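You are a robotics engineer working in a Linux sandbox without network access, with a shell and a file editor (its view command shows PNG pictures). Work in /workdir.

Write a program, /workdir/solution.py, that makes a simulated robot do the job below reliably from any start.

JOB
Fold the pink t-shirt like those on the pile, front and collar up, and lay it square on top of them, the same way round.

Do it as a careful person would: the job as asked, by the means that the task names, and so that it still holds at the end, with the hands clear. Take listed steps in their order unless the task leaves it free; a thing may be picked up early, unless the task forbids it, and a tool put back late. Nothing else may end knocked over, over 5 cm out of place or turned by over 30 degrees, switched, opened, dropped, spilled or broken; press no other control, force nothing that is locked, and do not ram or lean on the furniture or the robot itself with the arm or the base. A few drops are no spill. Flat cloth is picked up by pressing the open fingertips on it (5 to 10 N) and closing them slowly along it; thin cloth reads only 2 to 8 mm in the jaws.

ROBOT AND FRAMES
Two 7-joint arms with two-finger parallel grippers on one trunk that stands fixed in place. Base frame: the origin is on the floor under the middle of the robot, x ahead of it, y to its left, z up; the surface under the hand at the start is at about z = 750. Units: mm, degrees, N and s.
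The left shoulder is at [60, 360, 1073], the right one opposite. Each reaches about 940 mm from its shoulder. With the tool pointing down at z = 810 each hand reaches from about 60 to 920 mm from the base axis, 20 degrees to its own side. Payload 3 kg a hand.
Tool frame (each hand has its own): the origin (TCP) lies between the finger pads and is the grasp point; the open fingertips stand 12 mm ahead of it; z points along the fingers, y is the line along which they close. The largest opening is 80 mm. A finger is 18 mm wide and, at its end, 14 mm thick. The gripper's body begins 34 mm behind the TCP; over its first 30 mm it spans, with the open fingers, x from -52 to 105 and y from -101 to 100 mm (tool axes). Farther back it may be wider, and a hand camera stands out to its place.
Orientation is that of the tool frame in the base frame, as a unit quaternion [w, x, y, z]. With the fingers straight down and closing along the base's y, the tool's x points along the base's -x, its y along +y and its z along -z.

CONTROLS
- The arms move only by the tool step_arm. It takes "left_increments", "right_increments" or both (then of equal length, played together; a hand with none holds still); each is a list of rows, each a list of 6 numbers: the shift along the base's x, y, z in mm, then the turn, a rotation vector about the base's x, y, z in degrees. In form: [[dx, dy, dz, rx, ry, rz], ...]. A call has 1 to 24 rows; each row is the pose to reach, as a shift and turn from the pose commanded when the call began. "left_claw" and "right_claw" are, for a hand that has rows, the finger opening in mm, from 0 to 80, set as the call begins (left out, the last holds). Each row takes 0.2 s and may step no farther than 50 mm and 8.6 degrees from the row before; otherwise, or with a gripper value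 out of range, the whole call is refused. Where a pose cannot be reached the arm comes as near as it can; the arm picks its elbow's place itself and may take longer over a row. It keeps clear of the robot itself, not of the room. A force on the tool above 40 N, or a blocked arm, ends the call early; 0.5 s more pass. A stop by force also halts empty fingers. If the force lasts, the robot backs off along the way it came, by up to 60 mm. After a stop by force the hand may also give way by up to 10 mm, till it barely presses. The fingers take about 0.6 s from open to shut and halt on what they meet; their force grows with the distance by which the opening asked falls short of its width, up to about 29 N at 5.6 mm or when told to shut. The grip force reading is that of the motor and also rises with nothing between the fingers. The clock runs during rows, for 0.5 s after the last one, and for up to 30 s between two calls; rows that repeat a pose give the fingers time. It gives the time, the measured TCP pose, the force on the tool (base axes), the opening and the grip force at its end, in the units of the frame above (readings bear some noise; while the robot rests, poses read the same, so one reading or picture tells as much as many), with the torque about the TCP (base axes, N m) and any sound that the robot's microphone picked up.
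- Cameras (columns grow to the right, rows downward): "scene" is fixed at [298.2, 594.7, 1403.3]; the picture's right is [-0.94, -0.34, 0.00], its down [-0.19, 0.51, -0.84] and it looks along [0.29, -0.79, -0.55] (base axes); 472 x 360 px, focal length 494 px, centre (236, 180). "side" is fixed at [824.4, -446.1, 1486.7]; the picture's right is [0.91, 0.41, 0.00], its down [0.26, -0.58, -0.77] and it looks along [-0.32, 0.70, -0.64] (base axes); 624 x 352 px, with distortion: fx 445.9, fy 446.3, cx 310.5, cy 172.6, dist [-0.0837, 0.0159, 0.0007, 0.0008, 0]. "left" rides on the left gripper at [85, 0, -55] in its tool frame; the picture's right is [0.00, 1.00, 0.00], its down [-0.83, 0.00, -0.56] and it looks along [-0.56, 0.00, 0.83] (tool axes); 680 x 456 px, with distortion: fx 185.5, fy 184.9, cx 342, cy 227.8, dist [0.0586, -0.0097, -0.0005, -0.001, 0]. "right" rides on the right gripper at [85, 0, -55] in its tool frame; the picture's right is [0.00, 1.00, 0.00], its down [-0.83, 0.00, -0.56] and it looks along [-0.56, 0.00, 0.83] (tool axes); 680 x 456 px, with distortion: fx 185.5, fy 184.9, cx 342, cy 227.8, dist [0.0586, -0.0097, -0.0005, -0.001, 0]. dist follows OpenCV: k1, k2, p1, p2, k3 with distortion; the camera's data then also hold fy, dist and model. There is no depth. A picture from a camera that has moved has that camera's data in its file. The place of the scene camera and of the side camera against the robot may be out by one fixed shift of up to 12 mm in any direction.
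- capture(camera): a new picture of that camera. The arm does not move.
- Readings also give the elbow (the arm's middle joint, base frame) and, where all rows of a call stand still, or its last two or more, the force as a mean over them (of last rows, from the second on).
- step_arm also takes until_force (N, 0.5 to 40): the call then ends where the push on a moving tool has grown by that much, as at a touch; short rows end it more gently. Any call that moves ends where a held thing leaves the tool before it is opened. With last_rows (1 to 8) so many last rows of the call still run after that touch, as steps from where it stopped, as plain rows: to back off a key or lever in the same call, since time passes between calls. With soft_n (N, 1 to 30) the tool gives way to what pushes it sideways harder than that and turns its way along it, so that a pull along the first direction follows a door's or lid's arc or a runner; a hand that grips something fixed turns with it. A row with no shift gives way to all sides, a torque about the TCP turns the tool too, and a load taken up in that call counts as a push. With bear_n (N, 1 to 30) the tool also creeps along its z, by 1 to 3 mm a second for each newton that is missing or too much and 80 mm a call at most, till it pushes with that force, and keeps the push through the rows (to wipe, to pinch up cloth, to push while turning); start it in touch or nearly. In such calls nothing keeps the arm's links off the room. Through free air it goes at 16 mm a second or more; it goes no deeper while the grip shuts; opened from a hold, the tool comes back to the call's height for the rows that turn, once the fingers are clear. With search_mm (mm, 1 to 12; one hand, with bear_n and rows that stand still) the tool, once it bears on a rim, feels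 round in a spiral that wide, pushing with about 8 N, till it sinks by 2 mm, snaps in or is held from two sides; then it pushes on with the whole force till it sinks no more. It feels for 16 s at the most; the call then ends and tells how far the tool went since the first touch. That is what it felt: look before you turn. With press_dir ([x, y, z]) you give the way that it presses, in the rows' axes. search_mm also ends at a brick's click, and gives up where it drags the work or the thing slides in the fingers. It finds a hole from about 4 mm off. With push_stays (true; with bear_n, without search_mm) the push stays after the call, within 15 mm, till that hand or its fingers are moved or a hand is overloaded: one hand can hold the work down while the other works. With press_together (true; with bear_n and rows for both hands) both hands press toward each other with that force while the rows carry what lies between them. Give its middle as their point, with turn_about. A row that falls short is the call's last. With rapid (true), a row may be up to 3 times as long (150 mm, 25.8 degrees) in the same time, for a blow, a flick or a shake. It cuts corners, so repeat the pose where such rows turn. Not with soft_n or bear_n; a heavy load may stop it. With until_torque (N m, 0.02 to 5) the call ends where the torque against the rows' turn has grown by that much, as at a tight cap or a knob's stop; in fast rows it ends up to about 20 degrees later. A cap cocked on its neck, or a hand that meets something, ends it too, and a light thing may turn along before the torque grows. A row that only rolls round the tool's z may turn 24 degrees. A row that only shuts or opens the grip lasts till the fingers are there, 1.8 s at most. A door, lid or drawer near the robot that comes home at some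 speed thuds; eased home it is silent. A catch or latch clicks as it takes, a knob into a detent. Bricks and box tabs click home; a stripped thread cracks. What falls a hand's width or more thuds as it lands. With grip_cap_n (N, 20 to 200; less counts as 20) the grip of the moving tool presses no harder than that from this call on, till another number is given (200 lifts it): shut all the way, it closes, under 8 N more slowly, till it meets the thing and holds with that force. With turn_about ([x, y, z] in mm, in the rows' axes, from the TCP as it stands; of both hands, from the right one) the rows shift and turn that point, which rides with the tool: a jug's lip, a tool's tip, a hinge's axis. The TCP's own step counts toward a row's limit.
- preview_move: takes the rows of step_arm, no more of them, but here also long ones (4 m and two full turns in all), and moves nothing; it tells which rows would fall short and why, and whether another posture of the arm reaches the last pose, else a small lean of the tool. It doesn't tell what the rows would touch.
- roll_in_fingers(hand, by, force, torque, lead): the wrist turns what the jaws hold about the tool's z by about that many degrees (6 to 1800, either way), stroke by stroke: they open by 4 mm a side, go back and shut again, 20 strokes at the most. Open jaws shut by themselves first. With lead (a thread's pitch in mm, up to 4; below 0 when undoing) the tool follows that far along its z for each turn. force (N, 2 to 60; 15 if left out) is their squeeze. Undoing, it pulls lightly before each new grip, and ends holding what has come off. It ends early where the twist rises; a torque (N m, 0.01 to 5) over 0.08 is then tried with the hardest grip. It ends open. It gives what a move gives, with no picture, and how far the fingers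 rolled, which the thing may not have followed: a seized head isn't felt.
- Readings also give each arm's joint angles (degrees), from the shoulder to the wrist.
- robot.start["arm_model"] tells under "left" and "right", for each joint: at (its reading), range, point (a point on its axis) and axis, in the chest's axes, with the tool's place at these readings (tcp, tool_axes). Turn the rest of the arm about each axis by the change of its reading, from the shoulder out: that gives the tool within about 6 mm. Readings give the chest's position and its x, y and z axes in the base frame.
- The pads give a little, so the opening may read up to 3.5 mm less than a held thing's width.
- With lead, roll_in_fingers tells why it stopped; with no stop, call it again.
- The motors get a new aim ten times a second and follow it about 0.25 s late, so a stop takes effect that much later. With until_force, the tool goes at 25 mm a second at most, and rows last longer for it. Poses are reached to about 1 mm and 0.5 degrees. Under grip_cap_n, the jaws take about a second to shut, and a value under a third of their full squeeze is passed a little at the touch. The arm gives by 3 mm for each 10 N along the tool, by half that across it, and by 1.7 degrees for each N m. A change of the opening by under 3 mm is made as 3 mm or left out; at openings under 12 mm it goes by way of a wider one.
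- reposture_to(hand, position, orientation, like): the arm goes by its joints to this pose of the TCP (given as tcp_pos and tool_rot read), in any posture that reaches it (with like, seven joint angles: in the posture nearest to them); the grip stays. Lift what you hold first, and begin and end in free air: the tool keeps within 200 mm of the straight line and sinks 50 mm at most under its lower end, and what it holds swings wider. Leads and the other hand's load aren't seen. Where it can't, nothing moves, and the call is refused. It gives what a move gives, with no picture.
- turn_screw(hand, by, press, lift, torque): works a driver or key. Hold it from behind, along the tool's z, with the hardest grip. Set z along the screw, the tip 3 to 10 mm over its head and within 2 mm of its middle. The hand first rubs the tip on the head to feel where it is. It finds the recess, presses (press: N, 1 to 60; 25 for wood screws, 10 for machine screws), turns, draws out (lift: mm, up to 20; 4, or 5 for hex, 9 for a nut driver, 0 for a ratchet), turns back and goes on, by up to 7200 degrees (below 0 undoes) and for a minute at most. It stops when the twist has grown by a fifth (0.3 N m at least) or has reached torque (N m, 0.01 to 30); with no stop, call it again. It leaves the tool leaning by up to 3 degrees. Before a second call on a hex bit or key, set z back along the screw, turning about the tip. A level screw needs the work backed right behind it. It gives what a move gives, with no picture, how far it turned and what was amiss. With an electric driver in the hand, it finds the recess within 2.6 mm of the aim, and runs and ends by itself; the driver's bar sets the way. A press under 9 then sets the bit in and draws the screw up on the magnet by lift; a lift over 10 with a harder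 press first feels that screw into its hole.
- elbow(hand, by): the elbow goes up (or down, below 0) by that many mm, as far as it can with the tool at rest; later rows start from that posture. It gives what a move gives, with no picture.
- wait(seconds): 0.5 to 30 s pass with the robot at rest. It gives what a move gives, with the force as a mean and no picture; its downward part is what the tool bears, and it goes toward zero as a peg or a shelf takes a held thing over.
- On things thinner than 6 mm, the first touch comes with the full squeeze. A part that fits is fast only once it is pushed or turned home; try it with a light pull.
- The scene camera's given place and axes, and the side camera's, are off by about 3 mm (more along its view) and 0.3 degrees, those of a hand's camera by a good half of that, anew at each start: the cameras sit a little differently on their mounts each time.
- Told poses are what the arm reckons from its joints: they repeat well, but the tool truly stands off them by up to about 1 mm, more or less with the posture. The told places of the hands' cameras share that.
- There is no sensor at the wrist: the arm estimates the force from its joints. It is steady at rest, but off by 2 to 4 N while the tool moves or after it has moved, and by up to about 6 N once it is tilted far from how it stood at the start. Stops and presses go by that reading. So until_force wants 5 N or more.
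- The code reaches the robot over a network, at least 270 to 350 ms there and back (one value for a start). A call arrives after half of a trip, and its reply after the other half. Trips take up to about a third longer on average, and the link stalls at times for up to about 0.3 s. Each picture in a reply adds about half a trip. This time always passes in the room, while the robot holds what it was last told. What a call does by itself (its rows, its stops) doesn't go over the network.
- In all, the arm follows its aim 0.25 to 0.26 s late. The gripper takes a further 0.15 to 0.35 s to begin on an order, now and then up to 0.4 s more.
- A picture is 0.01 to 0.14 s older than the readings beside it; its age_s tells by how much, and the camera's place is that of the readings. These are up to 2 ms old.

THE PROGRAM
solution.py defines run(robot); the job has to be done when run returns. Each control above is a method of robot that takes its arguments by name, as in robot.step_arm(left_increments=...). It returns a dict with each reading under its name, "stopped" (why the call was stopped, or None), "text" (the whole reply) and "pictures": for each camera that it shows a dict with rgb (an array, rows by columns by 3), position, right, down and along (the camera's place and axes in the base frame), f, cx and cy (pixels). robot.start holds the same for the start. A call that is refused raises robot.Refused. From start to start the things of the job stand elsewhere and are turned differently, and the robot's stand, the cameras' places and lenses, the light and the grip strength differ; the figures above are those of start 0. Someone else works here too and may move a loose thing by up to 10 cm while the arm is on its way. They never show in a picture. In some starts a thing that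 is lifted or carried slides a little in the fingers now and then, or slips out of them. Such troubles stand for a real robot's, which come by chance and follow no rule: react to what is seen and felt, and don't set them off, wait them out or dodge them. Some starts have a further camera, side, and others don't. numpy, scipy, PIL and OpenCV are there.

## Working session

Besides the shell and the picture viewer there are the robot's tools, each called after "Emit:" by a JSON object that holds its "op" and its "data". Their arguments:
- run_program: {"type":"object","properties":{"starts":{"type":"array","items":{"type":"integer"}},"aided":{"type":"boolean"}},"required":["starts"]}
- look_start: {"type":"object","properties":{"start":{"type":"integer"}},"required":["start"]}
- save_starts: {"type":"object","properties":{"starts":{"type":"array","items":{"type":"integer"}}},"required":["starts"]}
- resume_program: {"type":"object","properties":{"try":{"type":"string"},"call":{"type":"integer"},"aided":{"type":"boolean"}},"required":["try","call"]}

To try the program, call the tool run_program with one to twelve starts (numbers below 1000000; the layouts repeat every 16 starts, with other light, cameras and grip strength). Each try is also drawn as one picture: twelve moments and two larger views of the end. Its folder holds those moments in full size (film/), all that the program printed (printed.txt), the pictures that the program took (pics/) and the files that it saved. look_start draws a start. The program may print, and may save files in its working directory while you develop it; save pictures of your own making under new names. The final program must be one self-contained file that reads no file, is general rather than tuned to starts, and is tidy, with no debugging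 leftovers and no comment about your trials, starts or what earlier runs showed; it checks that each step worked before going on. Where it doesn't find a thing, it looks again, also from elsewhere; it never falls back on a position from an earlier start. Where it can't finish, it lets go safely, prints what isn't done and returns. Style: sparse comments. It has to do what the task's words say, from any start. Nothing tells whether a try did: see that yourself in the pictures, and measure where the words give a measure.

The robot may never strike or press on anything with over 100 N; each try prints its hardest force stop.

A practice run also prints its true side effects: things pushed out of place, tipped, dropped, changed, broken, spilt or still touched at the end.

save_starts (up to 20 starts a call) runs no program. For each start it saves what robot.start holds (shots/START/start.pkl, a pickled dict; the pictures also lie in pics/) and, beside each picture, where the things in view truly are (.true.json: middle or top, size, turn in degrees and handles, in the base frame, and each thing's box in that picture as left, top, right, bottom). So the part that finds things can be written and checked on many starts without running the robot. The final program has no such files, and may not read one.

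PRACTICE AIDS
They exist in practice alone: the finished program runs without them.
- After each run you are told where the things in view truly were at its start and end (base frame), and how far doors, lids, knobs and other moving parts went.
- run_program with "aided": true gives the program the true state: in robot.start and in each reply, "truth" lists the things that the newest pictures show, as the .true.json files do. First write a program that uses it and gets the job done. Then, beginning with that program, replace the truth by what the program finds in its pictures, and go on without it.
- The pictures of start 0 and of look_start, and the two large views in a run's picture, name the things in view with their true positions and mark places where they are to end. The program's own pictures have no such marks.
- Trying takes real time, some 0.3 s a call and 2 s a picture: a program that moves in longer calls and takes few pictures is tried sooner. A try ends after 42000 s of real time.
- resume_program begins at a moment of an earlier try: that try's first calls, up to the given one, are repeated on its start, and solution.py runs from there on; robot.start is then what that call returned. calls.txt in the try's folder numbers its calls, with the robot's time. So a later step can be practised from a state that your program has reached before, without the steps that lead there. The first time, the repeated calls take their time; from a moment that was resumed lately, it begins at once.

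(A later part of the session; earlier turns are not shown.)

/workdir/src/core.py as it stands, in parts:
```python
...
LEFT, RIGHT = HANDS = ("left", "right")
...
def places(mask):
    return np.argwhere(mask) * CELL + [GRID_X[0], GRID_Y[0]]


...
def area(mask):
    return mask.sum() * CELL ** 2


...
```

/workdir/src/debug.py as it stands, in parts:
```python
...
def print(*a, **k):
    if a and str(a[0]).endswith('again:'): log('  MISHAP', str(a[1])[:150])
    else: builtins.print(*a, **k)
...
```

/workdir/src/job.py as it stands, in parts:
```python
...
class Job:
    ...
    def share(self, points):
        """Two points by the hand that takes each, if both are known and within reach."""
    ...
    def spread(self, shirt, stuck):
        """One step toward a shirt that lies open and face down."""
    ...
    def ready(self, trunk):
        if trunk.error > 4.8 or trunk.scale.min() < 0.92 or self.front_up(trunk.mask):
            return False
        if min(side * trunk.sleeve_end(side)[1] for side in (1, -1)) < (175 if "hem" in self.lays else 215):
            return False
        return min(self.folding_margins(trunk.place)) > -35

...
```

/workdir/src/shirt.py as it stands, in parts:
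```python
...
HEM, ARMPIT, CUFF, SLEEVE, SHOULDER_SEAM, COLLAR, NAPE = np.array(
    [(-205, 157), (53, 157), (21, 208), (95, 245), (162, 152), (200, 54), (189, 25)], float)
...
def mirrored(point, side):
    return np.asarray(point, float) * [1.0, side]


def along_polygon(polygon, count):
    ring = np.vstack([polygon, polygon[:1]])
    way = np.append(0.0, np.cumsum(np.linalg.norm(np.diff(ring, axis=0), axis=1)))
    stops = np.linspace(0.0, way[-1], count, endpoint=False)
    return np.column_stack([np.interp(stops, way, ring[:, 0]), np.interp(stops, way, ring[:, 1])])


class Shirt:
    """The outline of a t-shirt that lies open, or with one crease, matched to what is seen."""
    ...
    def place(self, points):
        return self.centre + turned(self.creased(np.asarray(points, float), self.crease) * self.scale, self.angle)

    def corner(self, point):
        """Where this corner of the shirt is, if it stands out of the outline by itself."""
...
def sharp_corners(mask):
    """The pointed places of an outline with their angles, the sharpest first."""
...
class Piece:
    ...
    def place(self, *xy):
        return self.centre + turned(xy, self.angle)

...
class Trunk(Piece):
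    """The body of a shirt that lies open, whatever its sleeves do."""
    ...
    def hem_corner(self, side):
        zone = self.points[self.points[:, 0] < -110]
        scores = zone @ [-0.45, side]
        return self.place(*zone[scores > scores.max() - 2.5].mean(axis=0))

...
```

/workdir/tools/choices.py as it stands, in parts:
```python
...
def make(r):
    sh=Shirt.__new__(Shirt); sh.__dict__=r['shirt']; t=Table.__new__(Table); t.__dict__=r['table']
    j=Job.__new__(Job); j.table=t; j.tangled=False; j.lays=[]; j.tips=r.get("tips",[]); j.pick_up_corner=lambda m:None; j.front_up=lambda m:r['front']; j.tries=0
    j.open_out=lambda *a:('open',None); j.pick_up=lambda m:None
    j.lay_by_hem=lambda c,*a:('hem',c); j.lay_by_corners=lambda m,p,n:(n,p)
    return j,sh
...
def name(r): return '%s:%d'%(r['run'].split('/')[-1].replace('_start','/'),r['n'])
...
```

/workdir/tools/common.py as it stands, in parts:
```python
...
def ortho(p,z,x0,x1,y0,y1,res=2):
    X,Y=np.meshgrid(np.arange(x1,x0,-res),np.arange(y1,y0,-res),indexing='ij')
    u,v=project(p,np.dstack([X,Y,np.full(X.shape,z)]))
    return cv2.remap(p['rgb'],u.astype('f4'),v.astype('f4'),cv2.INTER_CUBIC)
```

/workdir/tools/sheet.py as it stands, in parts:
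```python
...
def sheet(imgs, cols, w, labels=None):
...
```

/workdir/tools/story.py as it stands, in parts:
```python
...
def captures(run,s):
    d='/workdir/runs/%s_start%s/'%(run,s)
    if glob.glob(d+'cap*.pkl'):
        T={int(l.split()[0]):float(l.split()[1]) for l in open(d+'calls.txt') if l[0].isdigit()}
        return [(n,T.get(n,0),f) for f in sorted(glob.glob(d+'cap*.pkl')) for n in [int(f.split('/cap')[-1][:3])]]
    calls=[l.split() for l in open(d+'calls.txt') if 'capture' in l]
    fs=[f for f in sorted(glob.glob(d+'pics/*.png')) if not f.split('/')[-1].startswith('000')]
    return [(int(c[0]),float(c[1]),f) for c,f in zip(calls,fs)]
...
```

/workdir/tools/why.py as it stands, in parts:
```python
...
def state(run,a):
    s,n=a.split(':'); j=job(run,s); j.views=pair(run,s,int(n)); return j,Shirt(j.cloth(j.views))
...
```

View /workdir/v/e2.png

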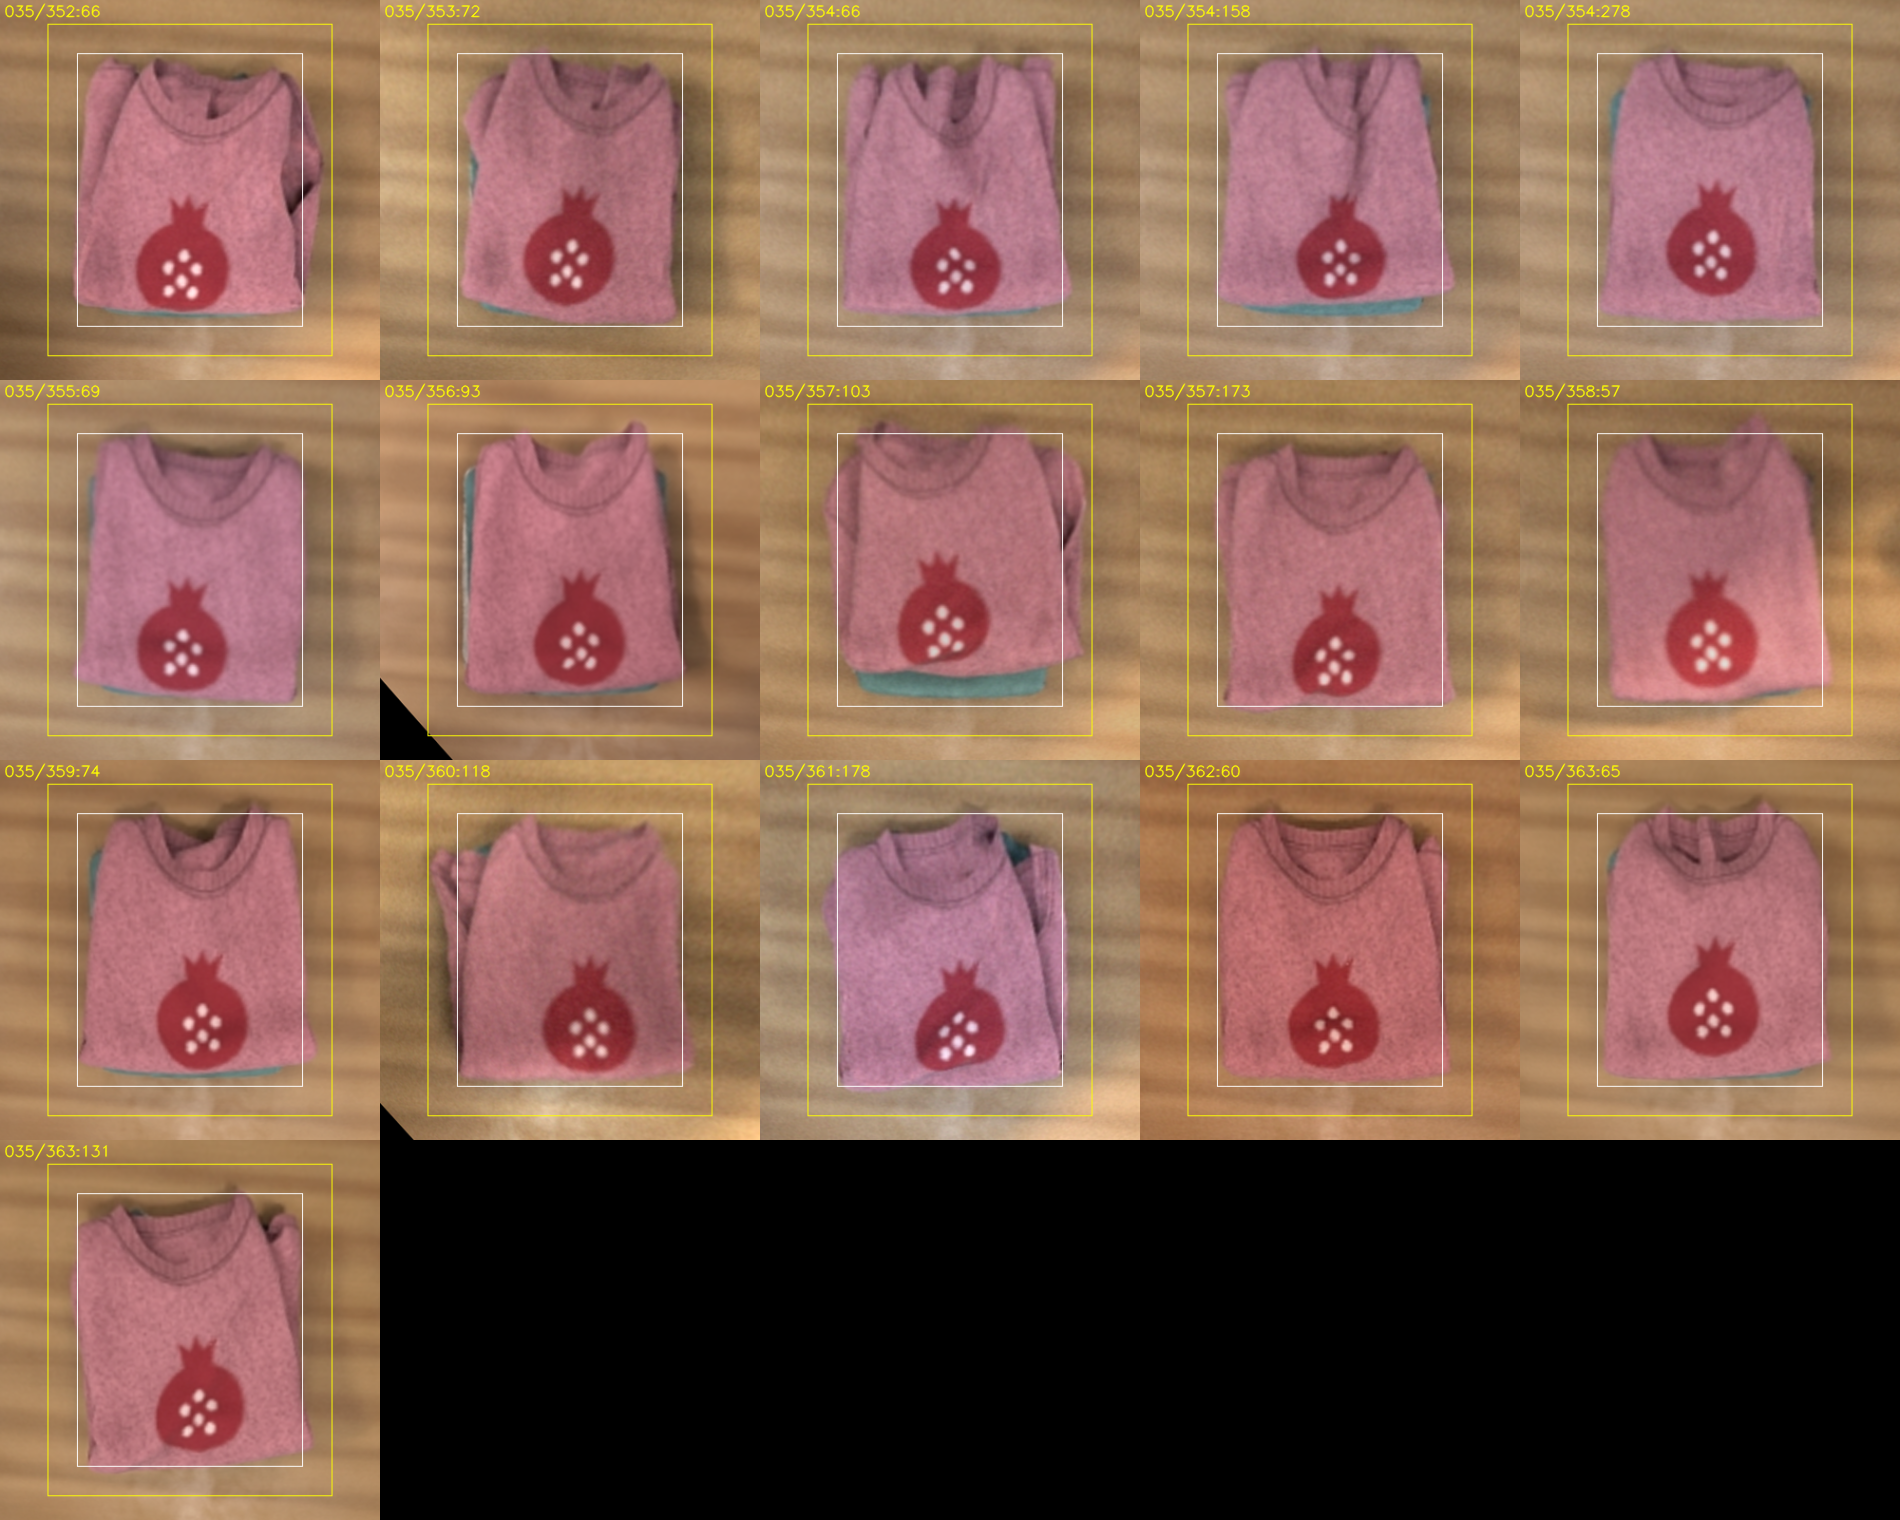

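View /workdir/v/e1.png

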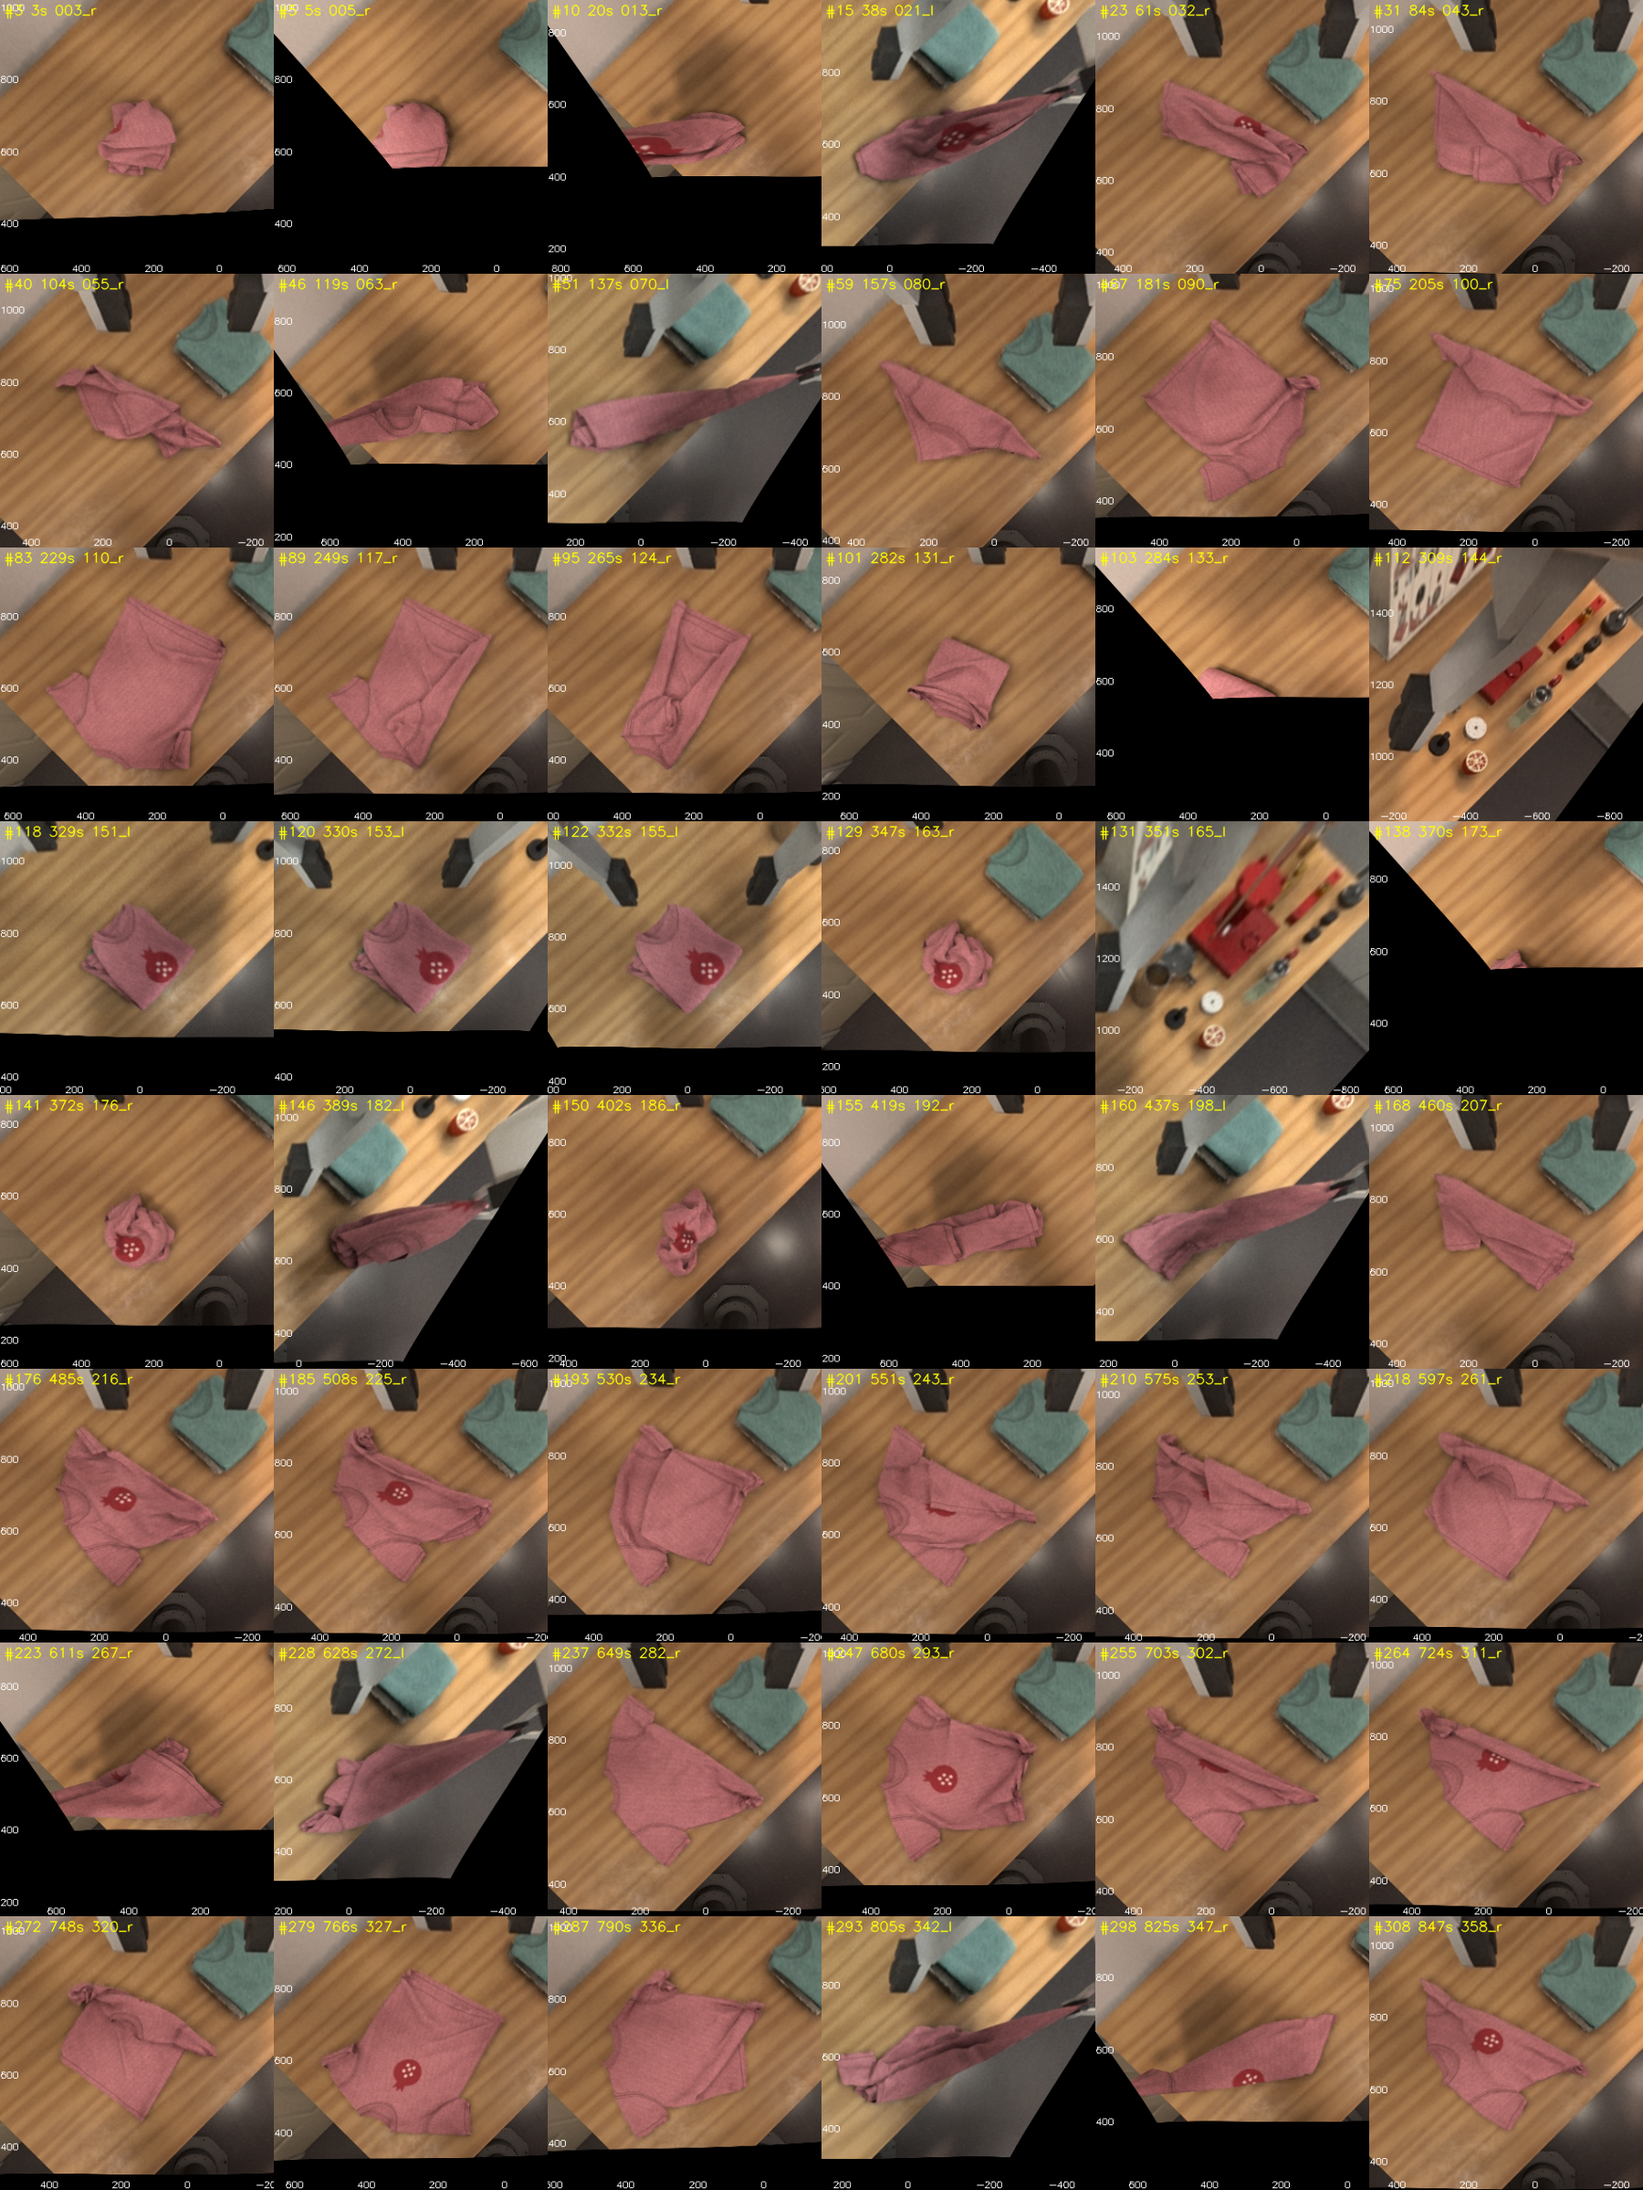

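```bash
cd /workdir && cat tools/why.py; cat tools/choices.py
```

```text
# why.py RUN start:call ... : the spreading decision on the pictures of a clean run
import sys,os; sys.path.insert(0,'/workdir/tools')
from story import captures, load_pic, glob, pickle
from dry import Fake
exec(''.join(open('/workdir/src/%s.py'%n).read() for n in('core','shirt','job')))
JOBS={}
def pair(run,s,n):
    C={c[0]:c[2] for c in captures(run,s)}; return [View(load_pic(C[k])) for k in (n-1,n)]
def job(run,s):
    if (run,s) not in JOBS:
        j=Job(Fake(int(s))); d='/workdir/runs/%s_start%s/pics/'%(run,s)
        j.table=j.arms.table=Table([View(load_pic(d+'000_%s.png'%h)) for h in HANDS]+pair(run,s,3))
        j.pile=Pile.seen_in(View(load_pic(captures(run,s)[2][2]),32)); JOBS[run,s]=j
    return JOBS[run,s]
def state(run,a):
    s,n=a.split(':'); j=job(run,s); j.views=pair(run,s,int(n)); return j,Shirt(j.cloth(j.views))
if __name__=='__main__':
  for a in sys.argv[2:]:
    j,sh=state(sys.argv[1],a); m=sh.mask
    print(a,'err %.1f area %d'%(sh.error,area(m)/1e3),'crease',sh.crease.round(),'corners',[(t.round().astype(int).tolist(),int(g)) for t,g in sharp_corners(m)])
    for name,p in(('hem',HEM),('slv',SLEEVE)):
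        c=[sh.corner(mirrored(p,side)) for side in(1,-1)]
        print('    ',name,[(sh.place(mirrored(p,side)).round().astype(int).tolist(),None if x is None else x.round().astype(int).tolist()) for side,x in zip((1,-1),c)],
          '' if any(x is None for x in c) else 'margin %d dist %d'%(max(j.table.pair_reach(*c,860),j.table.pair_reach(*c[::-1],860)),np.linalg.norm(c[0]-c[1])))
# choices.py: what spread() would do on all cached states, and what its corners truly are
import sys,pickle,collections; sys.path.insert(0,'/workdir/tools')
exec(''.join(open('/workdir/src/%s.py'%n).read() for n in('core','shirt','job')))
R=pickle.load(open('/workdir/v/decide.pkl','rb'))
def make(r):
    sh=Shirt.__new__(Shirt); sh.__dict__=r['shirt']; t=Table.__new__(Table); t.__dict__=r['table']
    j=Job.__new__(Job); j.table=t; j.tangled=False; j.lays=[]; j.tips=r.get("tips",[]); j.pick_up_corner=lambda m:None; j.front_up=lambda m:r['front']; j.tries=0
    j.open_out=lambda *a:('open',None); j.pick_up=lambda m:None
    j.lay_by_hem=lambda c,*a:('hem',c); j.lay_by_corners=lambda m,p,n:(n,p)
    return j,sh
def ident(r,p):
    d=np.linalg.norm(np.array(r['truth']['own_corners'])[:,:2]-p,axis=1); i=d.argmin()
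    return 'HhSs'[i] if d[i]<50 else '?'
def kind(r,pair):
    k=''.join(sorted(ident(r,p) for p in pair))
    return {'Hh':'HEM','Ss':'SLV','HS':'side','hs':'side','Hs':'diag','Sh':'diag'}.get(k,k.upper())
def name(r): return '%s:%d'%(r['run'].split('/')[-1].replace('_start','/'),r['n'])
if __name__=='__main__':
  C=collections.Counter()
  for r in R:
    j,sh=make(r)
    if 'lay_by_hem' in r['prev'] or 'fold' in r['prev'] or 'stretch' not in r['prev']: continue
    act,p=j.spread(sh,False); k=kind(r,p.values()) if p else ''
    C[act,k]+=1
    if act in('open','corners','diagonal'):
        print(name(r),act,k,'err %.1f area %d'%(sh.error,area(sh.mask)/1e3),' '.join('%s%d'%(ident(r,t),g) for t,g in sharp_corners(sh.mask)),
              '|',' '.join('%s:%d'%(kind(r,(a,b)),np.linalg.norm(a-b)) for (a,_),(b,_) in itertools.combinations(sharp_corners(sh.mask),2) if j.share([a,b]) and np.linalg.norm(a-b)>235))
  print(sorted(C.items()))
```

```bash
cd /workdir && python tools/story.py 035 361 0 430
```

```text
(no output)
```

View /workdir/v/a.png

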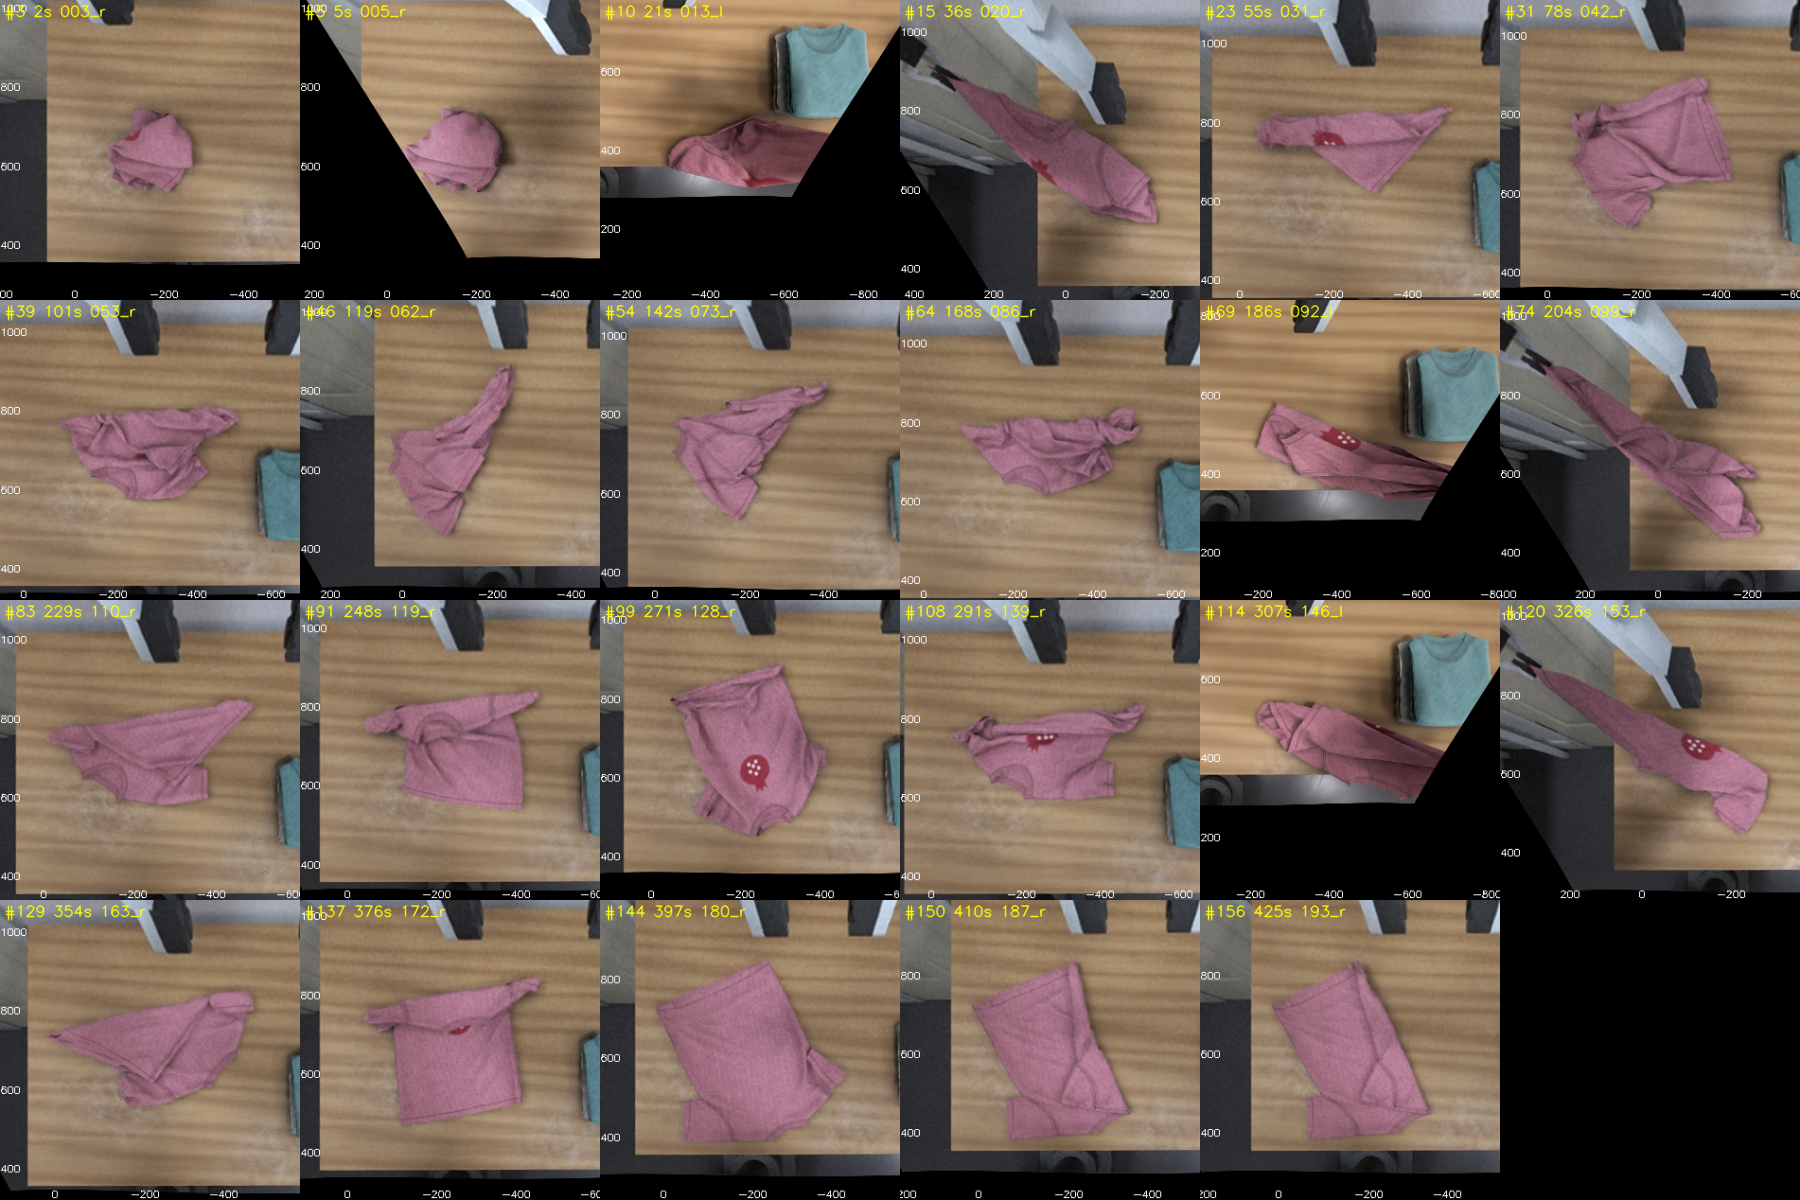

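```bash
cd /workdir && cat > tools/replay.py <<'EOF'
# replay.py RUN start calls...: what spread() picks with an empty history, drawn
import sys; sys.path.insert(0,'/workdir/tools')
from why import *
from common import ortho; from sheet import sheet
run=sys.argv[1]; ims=[];N=[]
for a in sys.argv[2:]:
    j,sh=state(run,a); j.lays=[]; j.tips=[]; j.tangled=False
    j.open_out=lambda *a:('open',None); j.pick_up_corner=lambda m:None
    j.lay_by_hem=lambda c,m,f:('hem flip=%d'%f,c); j.lay_by_corners=lambda m,p,n:(n,p)
    act,p=j.spread(sh,False); t=Trunk(sh)
    print(a,act,'err %.1f area %d trunk %.1f'%(sh.error,area(sh.mask)/1e3,t.error),'' if not p else 'dist %d'%np.linalg.norm(p[LEFT]-p[RIGHT]),[int(g) for _,g in sharp_corners(sh.mask)])
    c=places(sh.mask).mean(0); x0,x1,y0,y1=c[0]-340,c[0]+340,c[1]-340,c[1]+340; res=1.8
    im=ortho(j.views[1].pic,757,x0,x1,y0,y1,res)[:,:,::-1].copy(); im=np.clip(im*(170/np.percentile(im,85)),0,255).astype(np.uint8)
    px=lambda q:(int((y1-q[1])/res),int((x1-q[0])/res))
    cv2.polylines(im,[np.array([px(q) for q in sh.place(along_polygon(Shirt.POLYGON,200))])],True,(255,255,255),1)
    for q in (p or {}).values(): cv2.circle(im,px(q),7,(0,255,0),2)
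    ims.append(im);N.append('%s %s'%(a,act))
cv2.imwrite('/workdir/v/a.png',sheet(ims,5,378,N))
EOF
python tools/replay.py 035 360:168 360:176 360:185 360:193 360:201 360:210 360:218 360:237 360:247 360:255 360:264 360:272 360:279 360:287 360:308
```

```text
360:168 corners err 11.1 area 59 trunk 13.8 dist 271 [79, 104, 112, 117]
360:176 diagonal err 5.2 area 97 trunk 24.8 dist 459 [80, 82, 98]
360:185 corners err 8.1 area 94 trunk 27.9 dist 329 [92, 99, 101]
360:193 corners err 7.9 area 108 trunk 13.2 dist 276 [79, 94, 96, 107]
360:201 diagonal err 7.1 area 90 trunk 27.0 dist 467 [46, 82, 98]
360:210 sleeves err 6.3 area 84 trunk 24.2 dist 435 [56, 72, 95]
360:218 hem flip=1 err 6.4 area 94 trunk 13.0 dist 295 [61, 79, 95, 111]
360:237 corners err 4.2 area 106 trunk 23.1 dist 316 [86, 92, 100]
360:247 corners err 7.3 area 122 trunk 8.4 dist 326 [94, 95, 98, 99]
360:255 sleeves err 5.8 area 76 trunk 32.2 dist 433 [44, 53, 90]
360:264 sleeves err 3.9 area 84 trunk 29.9 dist 428 [47, 73, 93, 112]
360:272 hem flip=1 err 7.7 area 89 trunk 9.0 dist 281 [61, 76, 90]
360:279 corners err 5.6 area 137 trunk 4.0 dist 332 [88, 92, 94]
360:287 corners err 11.5 area 121 trunk 13.7 dist 297 [69, 89, 102, 110]
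360:308 sleeves err 3.8 area 89 trunk 24.2 dist 480 [58, 59, 100]
```

View /workdir/v/a.png

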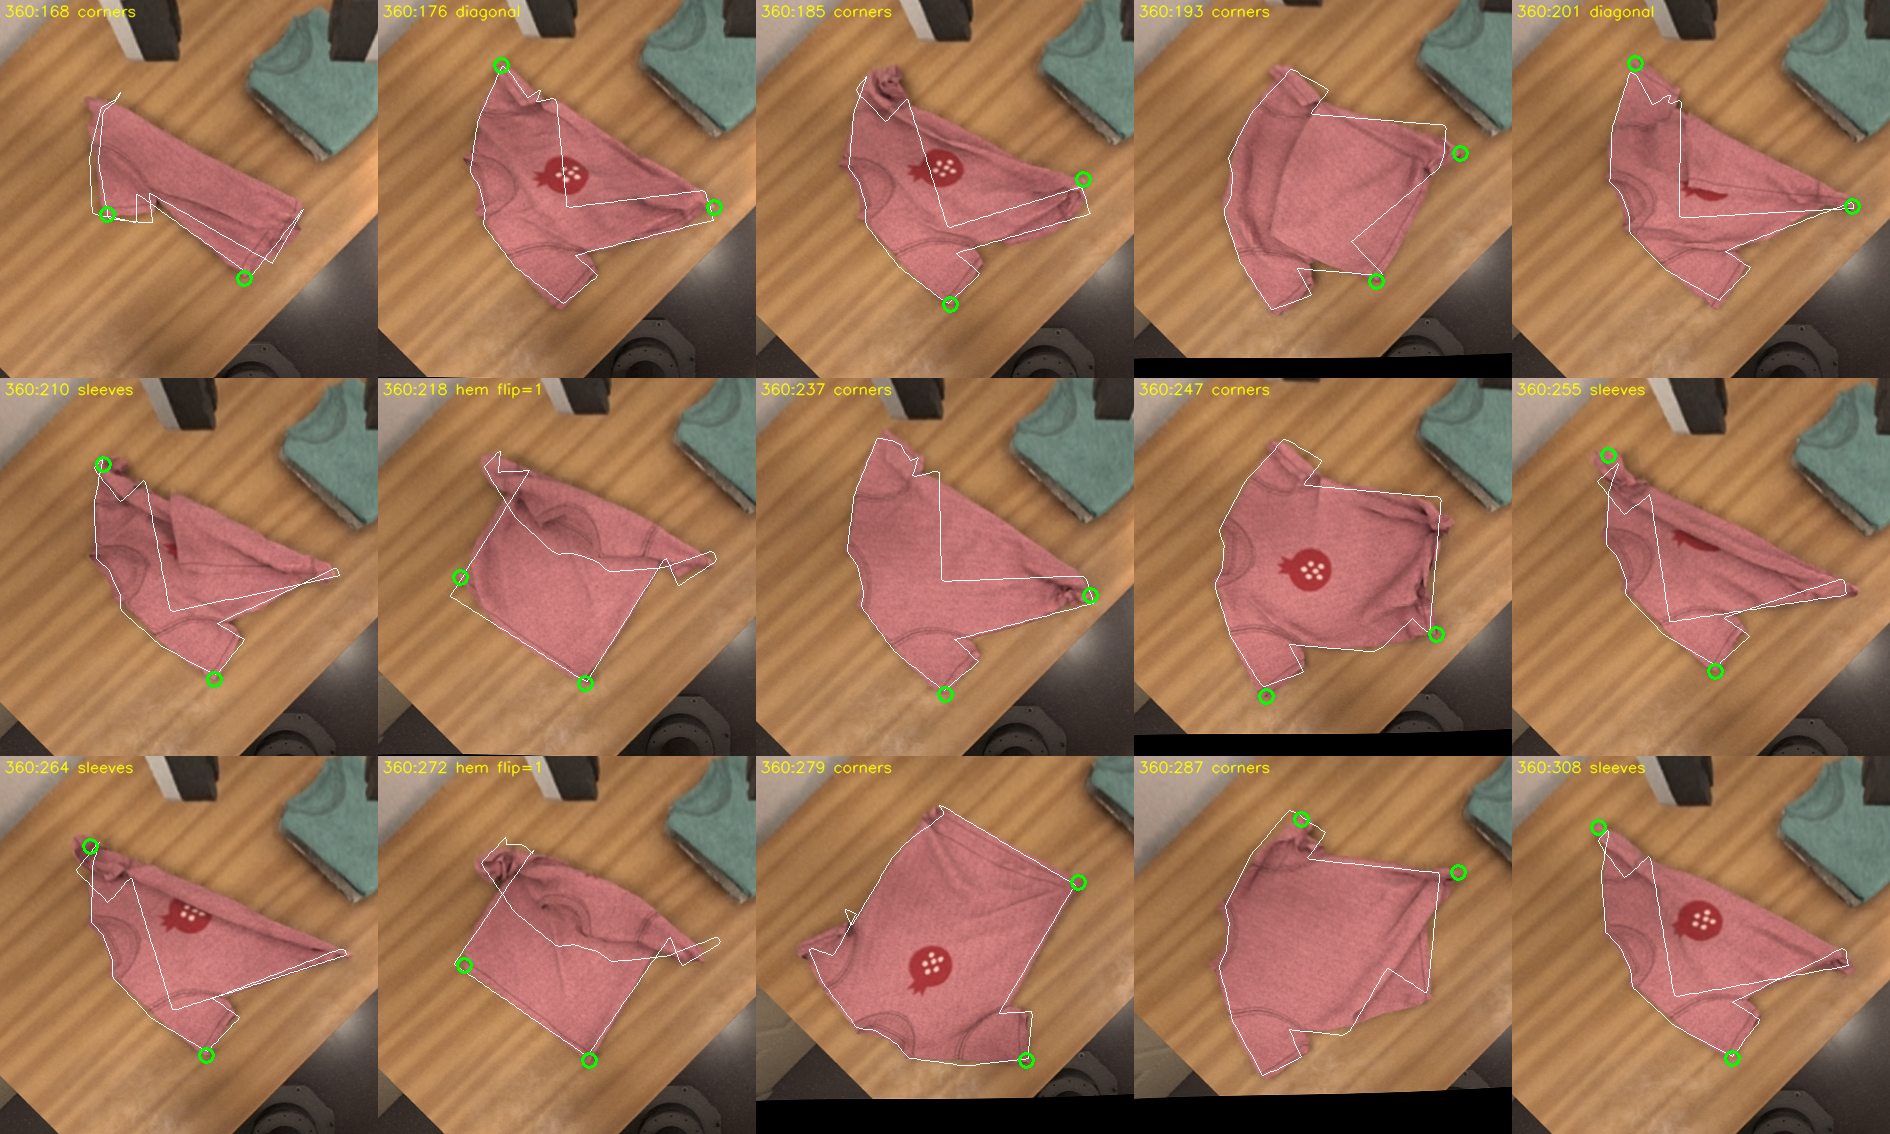

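```bash
cd /workdir && python tools/why.py 035 360:176 360:193 360:201 360:237 360:247 360:279 360:287; ls -la v/decide.pkl; cat tools/decide.py 2>/dev/null | head -40
```

```text
360:176 err 5.2 area 97 crease [221.  88.] corners [([888, 252], 80), ([636, -126], 82), ([446, 152], 98)]
     hem [([608, -123], [631, -126]), ([630, 140], None)] 
     slv [([457, 146], [446, 154]), ([884, 257], [886, 257])] margin -51 dist 451
360:193 err 7.9 area 108 crease [158. 158.] corners [([725, -70], 79), ([881, 257], 94), ([434, 263], 96), ([494, 82], 107)]
     hem [([566, 127], None), ([776, -44], None)] 
     slv [([443, 270], [436, 266]), ([877, 235], [881, 256])] margin -163 dist 445
360:201 err 7.1 area 90 crease [215.  63.] corners [([644, -118], 46), ([899, 269], 82), ([456, 128], 98)]
     hem [([637, -119], [640, -118]), ([619, 195], None)] 
     slv [([470, 123], [456, 130]), ([882, 282], [896, 273])] margin -17 dist 462
360:237 err 4.2 area 106 crease [219.  92.] corners [([626, -136], 86), ([924, 232], 92), ([448, 126], 100)]
     hem [([612, -141], [632, -139]), ([651, 132], None)] 
     slv [([454, 128], [448, 128]), ([910, 248], [922, 234])] margin -42 dist 486
360:247 err 7.3 area 122 crease [115. 185.] corners [([535, -27], 94), ([424, 280], 95), ([882, 253], 98), ([744, -56], 99)]
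     hem [([564, 17], None), ([781, -36], None)] 
     slv [([440, 286], [426, 284]), ([887, 247], [881, 261])] margin -169 dist 455
360:279 err 5.6 area 137 crease [258. 171.] corners [([601, 526], 88), ([397, 116], 92), ([716, 23], 94)]
     hem [([712, 29], [715, 22]), ([840, 263], None)] 
     slv [([400, 114], [395, 118]), ([584, 463], None)] 
360:287 err 11.5 area 121 crease [122. 161.] corners [([786, 18], 69), ([880, 300], 89), ([414, 362], 102), ([560, 68], 110)]
     hem [([613, 146], None), ([784, 52], None)] 
     slv [([420, 371], None), ([899, 322], None)] 
-rw-r--r-- 1 agent agent 558469504 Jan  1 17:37 v/decide.pkl
# decide.py RUNS: cache masks of all spreading decisions
import sys,re,glob,pickle,os
sys.path.insert(0,'/workdir/tools')
from multiprocessing import Pool
exec(''.join(open('/workdir/src/%s.py'%n).read() for n in('core','shirt','job')))
def one(d):
    s=int(d.split('start')[1]); st=pickle.load(open('/workdir/shots/%d/start.pkl'%(s%16),'rb'))
    V=lambda n:[pickle.load(open(d+f,'rb')) for f in ('/cap%03d_left.pkl'%(n-1),'/cap%03d_right.pkl'%n)]
    j=Job.__new__(Job); j.table=Table([View(st['pictures'][h]) for h in HANDS]+[View(c[0]) for c in V(3)])
    L=open(d+'/log.txt').read().split('\n'); out=[]; prev=''
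    for i,l in enumerate(L):
        m=re.match(r'#(\d+) cap right',l)
        if m: n=int(m[1])
        m=re.match(r'#(\d+) (\S+) t=([\d.]+)',l)
        if m:
            t=float(m[3])
            if not m[2].startswith('look'): prev=m[2]
        if l.startswith('  SHIRT') and n>5 and os.path.exists(d+'/cap%03d_left.pkl'%(n-1)):
            nxt=next((x.split()[1] for x in L[i:] if x.startswith('#')),'')
            nx2=next((x.split()[1] for x in L[i:] if 'pinch<' in x and not 'press' in x),'')
            c=V(n); j.views=[View(x[0]) for x in c]; m=j.cloth(j.views)
            if area(m)<8000: continue
            sh=Shirt(m)
            out.append(dict(run=d,start=s,n=n,t=t,prev=prev,nxt=nx2,shirt=sh.__dict__,truth=c[1][1],front=j.front_up(m),table=j.table.__dict__))
    return out
if __name__=='__main__':
    ds=[d for r in sys.argv[1:] for d in sorted(glob.glob('/workdir/runs/%s_*'%r))]
    with Pool(6) as p: R=sum(p.map(one,ds),[])
    pickle.dump(R,open('/workdir/v/decide.pkl','wb')); print(len(R))
```

```bash
cd /workdir && cat > tools/hemfix.py <<'EOF'
import sys; sys.path.insert(0,'/workdir/tools')
from choices import *
for r in R:
    j,sh=make(r)
    if area(sh.mask)<1.05e5: continue
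    t=Trunk(sh)
    if t.error>7: continue
    hems=[sh.corner(mirrored(HEM,s)) for s in(1,-1)]; h=j.share(hems)
    had=bool(h and 255<np.linalg.norm(h[LEFT]-h[RIGHT])<345)
    c=[t.hem_corner(s) for s in(1,-1)]; T=np.array(r['truth']['own_corners'])[:2,:2]
    off=[int(np.linalg.norm(T-p,axis=1).min()) for p in c]
    if not had: print(name(r),r['nxt'][-28:],'trunk %.1f'%t.error,'off',off,'shared',bool(j.share(c)),'dist %d'%np.linalg.norm(c[0]-c[1]),'none',[x is None for x in hems],'front',r['front'])
    else: print('had',max(off),round(t.error,1),file=open('/workdir/v/had.txt','a'))
EOF
rm -f v/had.txt; python tools/hemfix.py; sort -k2 -n -r v/had.txt | head -6; wc -l v/had.txt
cat > tools/hemfix2.py <<'EOF'
# the same on clean runs: every two-camera look with an open shirt and no usable hem
import sys; sys.path.insert(0,'/workdir/tools')
from why import *
from multiprocessing import Pool
def one(d):
    run,s=d.split('/')[-1].split('_start'); C=captures(run,s); ns={c[0] for c in C}; out=[]
    for n,tm,_ in C:
        if n-1 not in ns or n<6: continue
        try: j,sh=state(run,'%s:%d'%(s,n))
        except Exception: continue
        if area(sh.mask)<1.05e5: continue
        t=Trunk(sh)
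        if t.error>7: continue
        j.lays=['hem']
        if j.ready(t): continue
        hems=[sh.corner(mirrored(HEM,k)) for k in(1,-1)]; h=j.share(hems)
        if h and 255<np.linalg.norm(h[LEFT]-h[RIGHT])<345: continue
        c=[t.hem_corner(k) for k in(1,-1)]
        out.append('%s %s:%d trunk %.1f shared %s dist %d none %s area %d'%(run,s,n,t.error,bool(j.share(c)),np.linalg.norm(c[0]-c[1]),[x is None for x in hems],area(sh.mask)/1e3))
    return out
if __name__=='__main__':
    with Pool(6) as p: print('\n'.join(sum(p.map(one,sorted(glob.glob('/workdir/runs/03[345]_*'))),[])))
EOF
timeout 500 python tools/hemfix2.py
```

```text
had 21 2.2
had 19 4.6
had 18 3.2
had 17 3.3
had 17 3.3
had 17 2.6
41 v/had.txt
033 320:50 trunk 4.2 shared True dist 228 none [False, True] area 106
033 321:51 trunk 4.7 shared True dist 247 none [False, False] area 112
033 323:66 trunk 5.0 shared True dist 235 none [False, False] area 106
033 324:63 trunk 4.6 shared True dist 241 none [False, False] area 108
033 325:55 trunk 4.5 shared True dist 254 none [False, False] area 111
033 326:65 trunk 6.1 shared True dist 258 none [False, False] area 109
033 327:44 trunk 5.1 shared True dist 238 none [False, False] area 109
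033 328:103 trunk 5.5 shared True dist 256 none [False, False] area 105
033 329:36 trunk 4.6 shared True dist 254 none [False, False] area 111
033 330:47 trunk 5.3 shared True dist 237 none [True, False] area 108
033 331:37 trunk 4.8 shared True dist 251 none [False, False] area 109
034 332:54 trunk 5.8 shared True dist 223 none [False, True] area 109
034 333:58 trunk 5.6 shared False dist 235 none [False, False] area 108
034 334:32 trunk 6.1 shared False dist 281 none [False, False] area 110
034 335:45 trunk 4.7 shared True dist 261 none [False, False] area 112
034 341:59 trunk 4.6 shared True dist 243 none [False, False] area 115
034 343:36 trunk 4.1 shared True dist 245 none [False, False] area 113
034 344:79 trunk 4.3 shared True dist 236 none [False, False] area 110
034 345:59 trunk 5.3 shared True dist 248 none [False, False] area 112
034 346:46 trunk 4.7 shared True dist 234 none [False, False] area 108
034 347:42 trunk 6.2 shared True dist 256 none [False, False] area 109
035 352:37 trunk 5.1 shared True dist 248 none [False, False] area 109
035 353:44 trunk 4.3 shared True dist 244 none [False, False] area 106
035 354:44 trunk 5.3 shared True dist 252 none [False, False] area 110
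035 354:136 trunk 4.2 shared True dist 242 none [False, False] area 113
035 354:256 trunk 5.2 shared True dist 237 none [False, False] area 106
035 355:45 trunk 4.5 shared True dist 250 none [False, False] area 110
035 356:61 trunk 4.5 shared True dist 248 none [False, False] area 109
035 357:75 trunk 4.8 shared True dist 258 none [False, False] area 105
035 357:149 trunk 5.0 shared True dist 240 none [False, False] area 107
035 359:45 trunk 5.2 shared True dist 269 none [True, False] area 109
035 359:51 trunk 4.7 shared True dist 239 none [False, False] area 110
035 360:67 trunk 4.6 shared False dist 290 none [False, False] area 127
035 360:279 trunk 4.0 shared True dist 302 none [False, True] area 137
035 361:99 trunk 5.5 shared True dist 273 none [True, True] area 106
035 361:156 trunk 6.3 shared True dist 240 none [False, False] area 106
035 362:37 trunk 4.2 shared True dist 247 none [False, False] area 112
035 363:37 trunk 6.5 shared True dist 271 none [False, False] area 108
035 363:43 trunk 6.2 shared True dist 253 none [False, False] area 110
035 363:109 trunk 4.7 shared True dist 242 none [False, False] area 110
```

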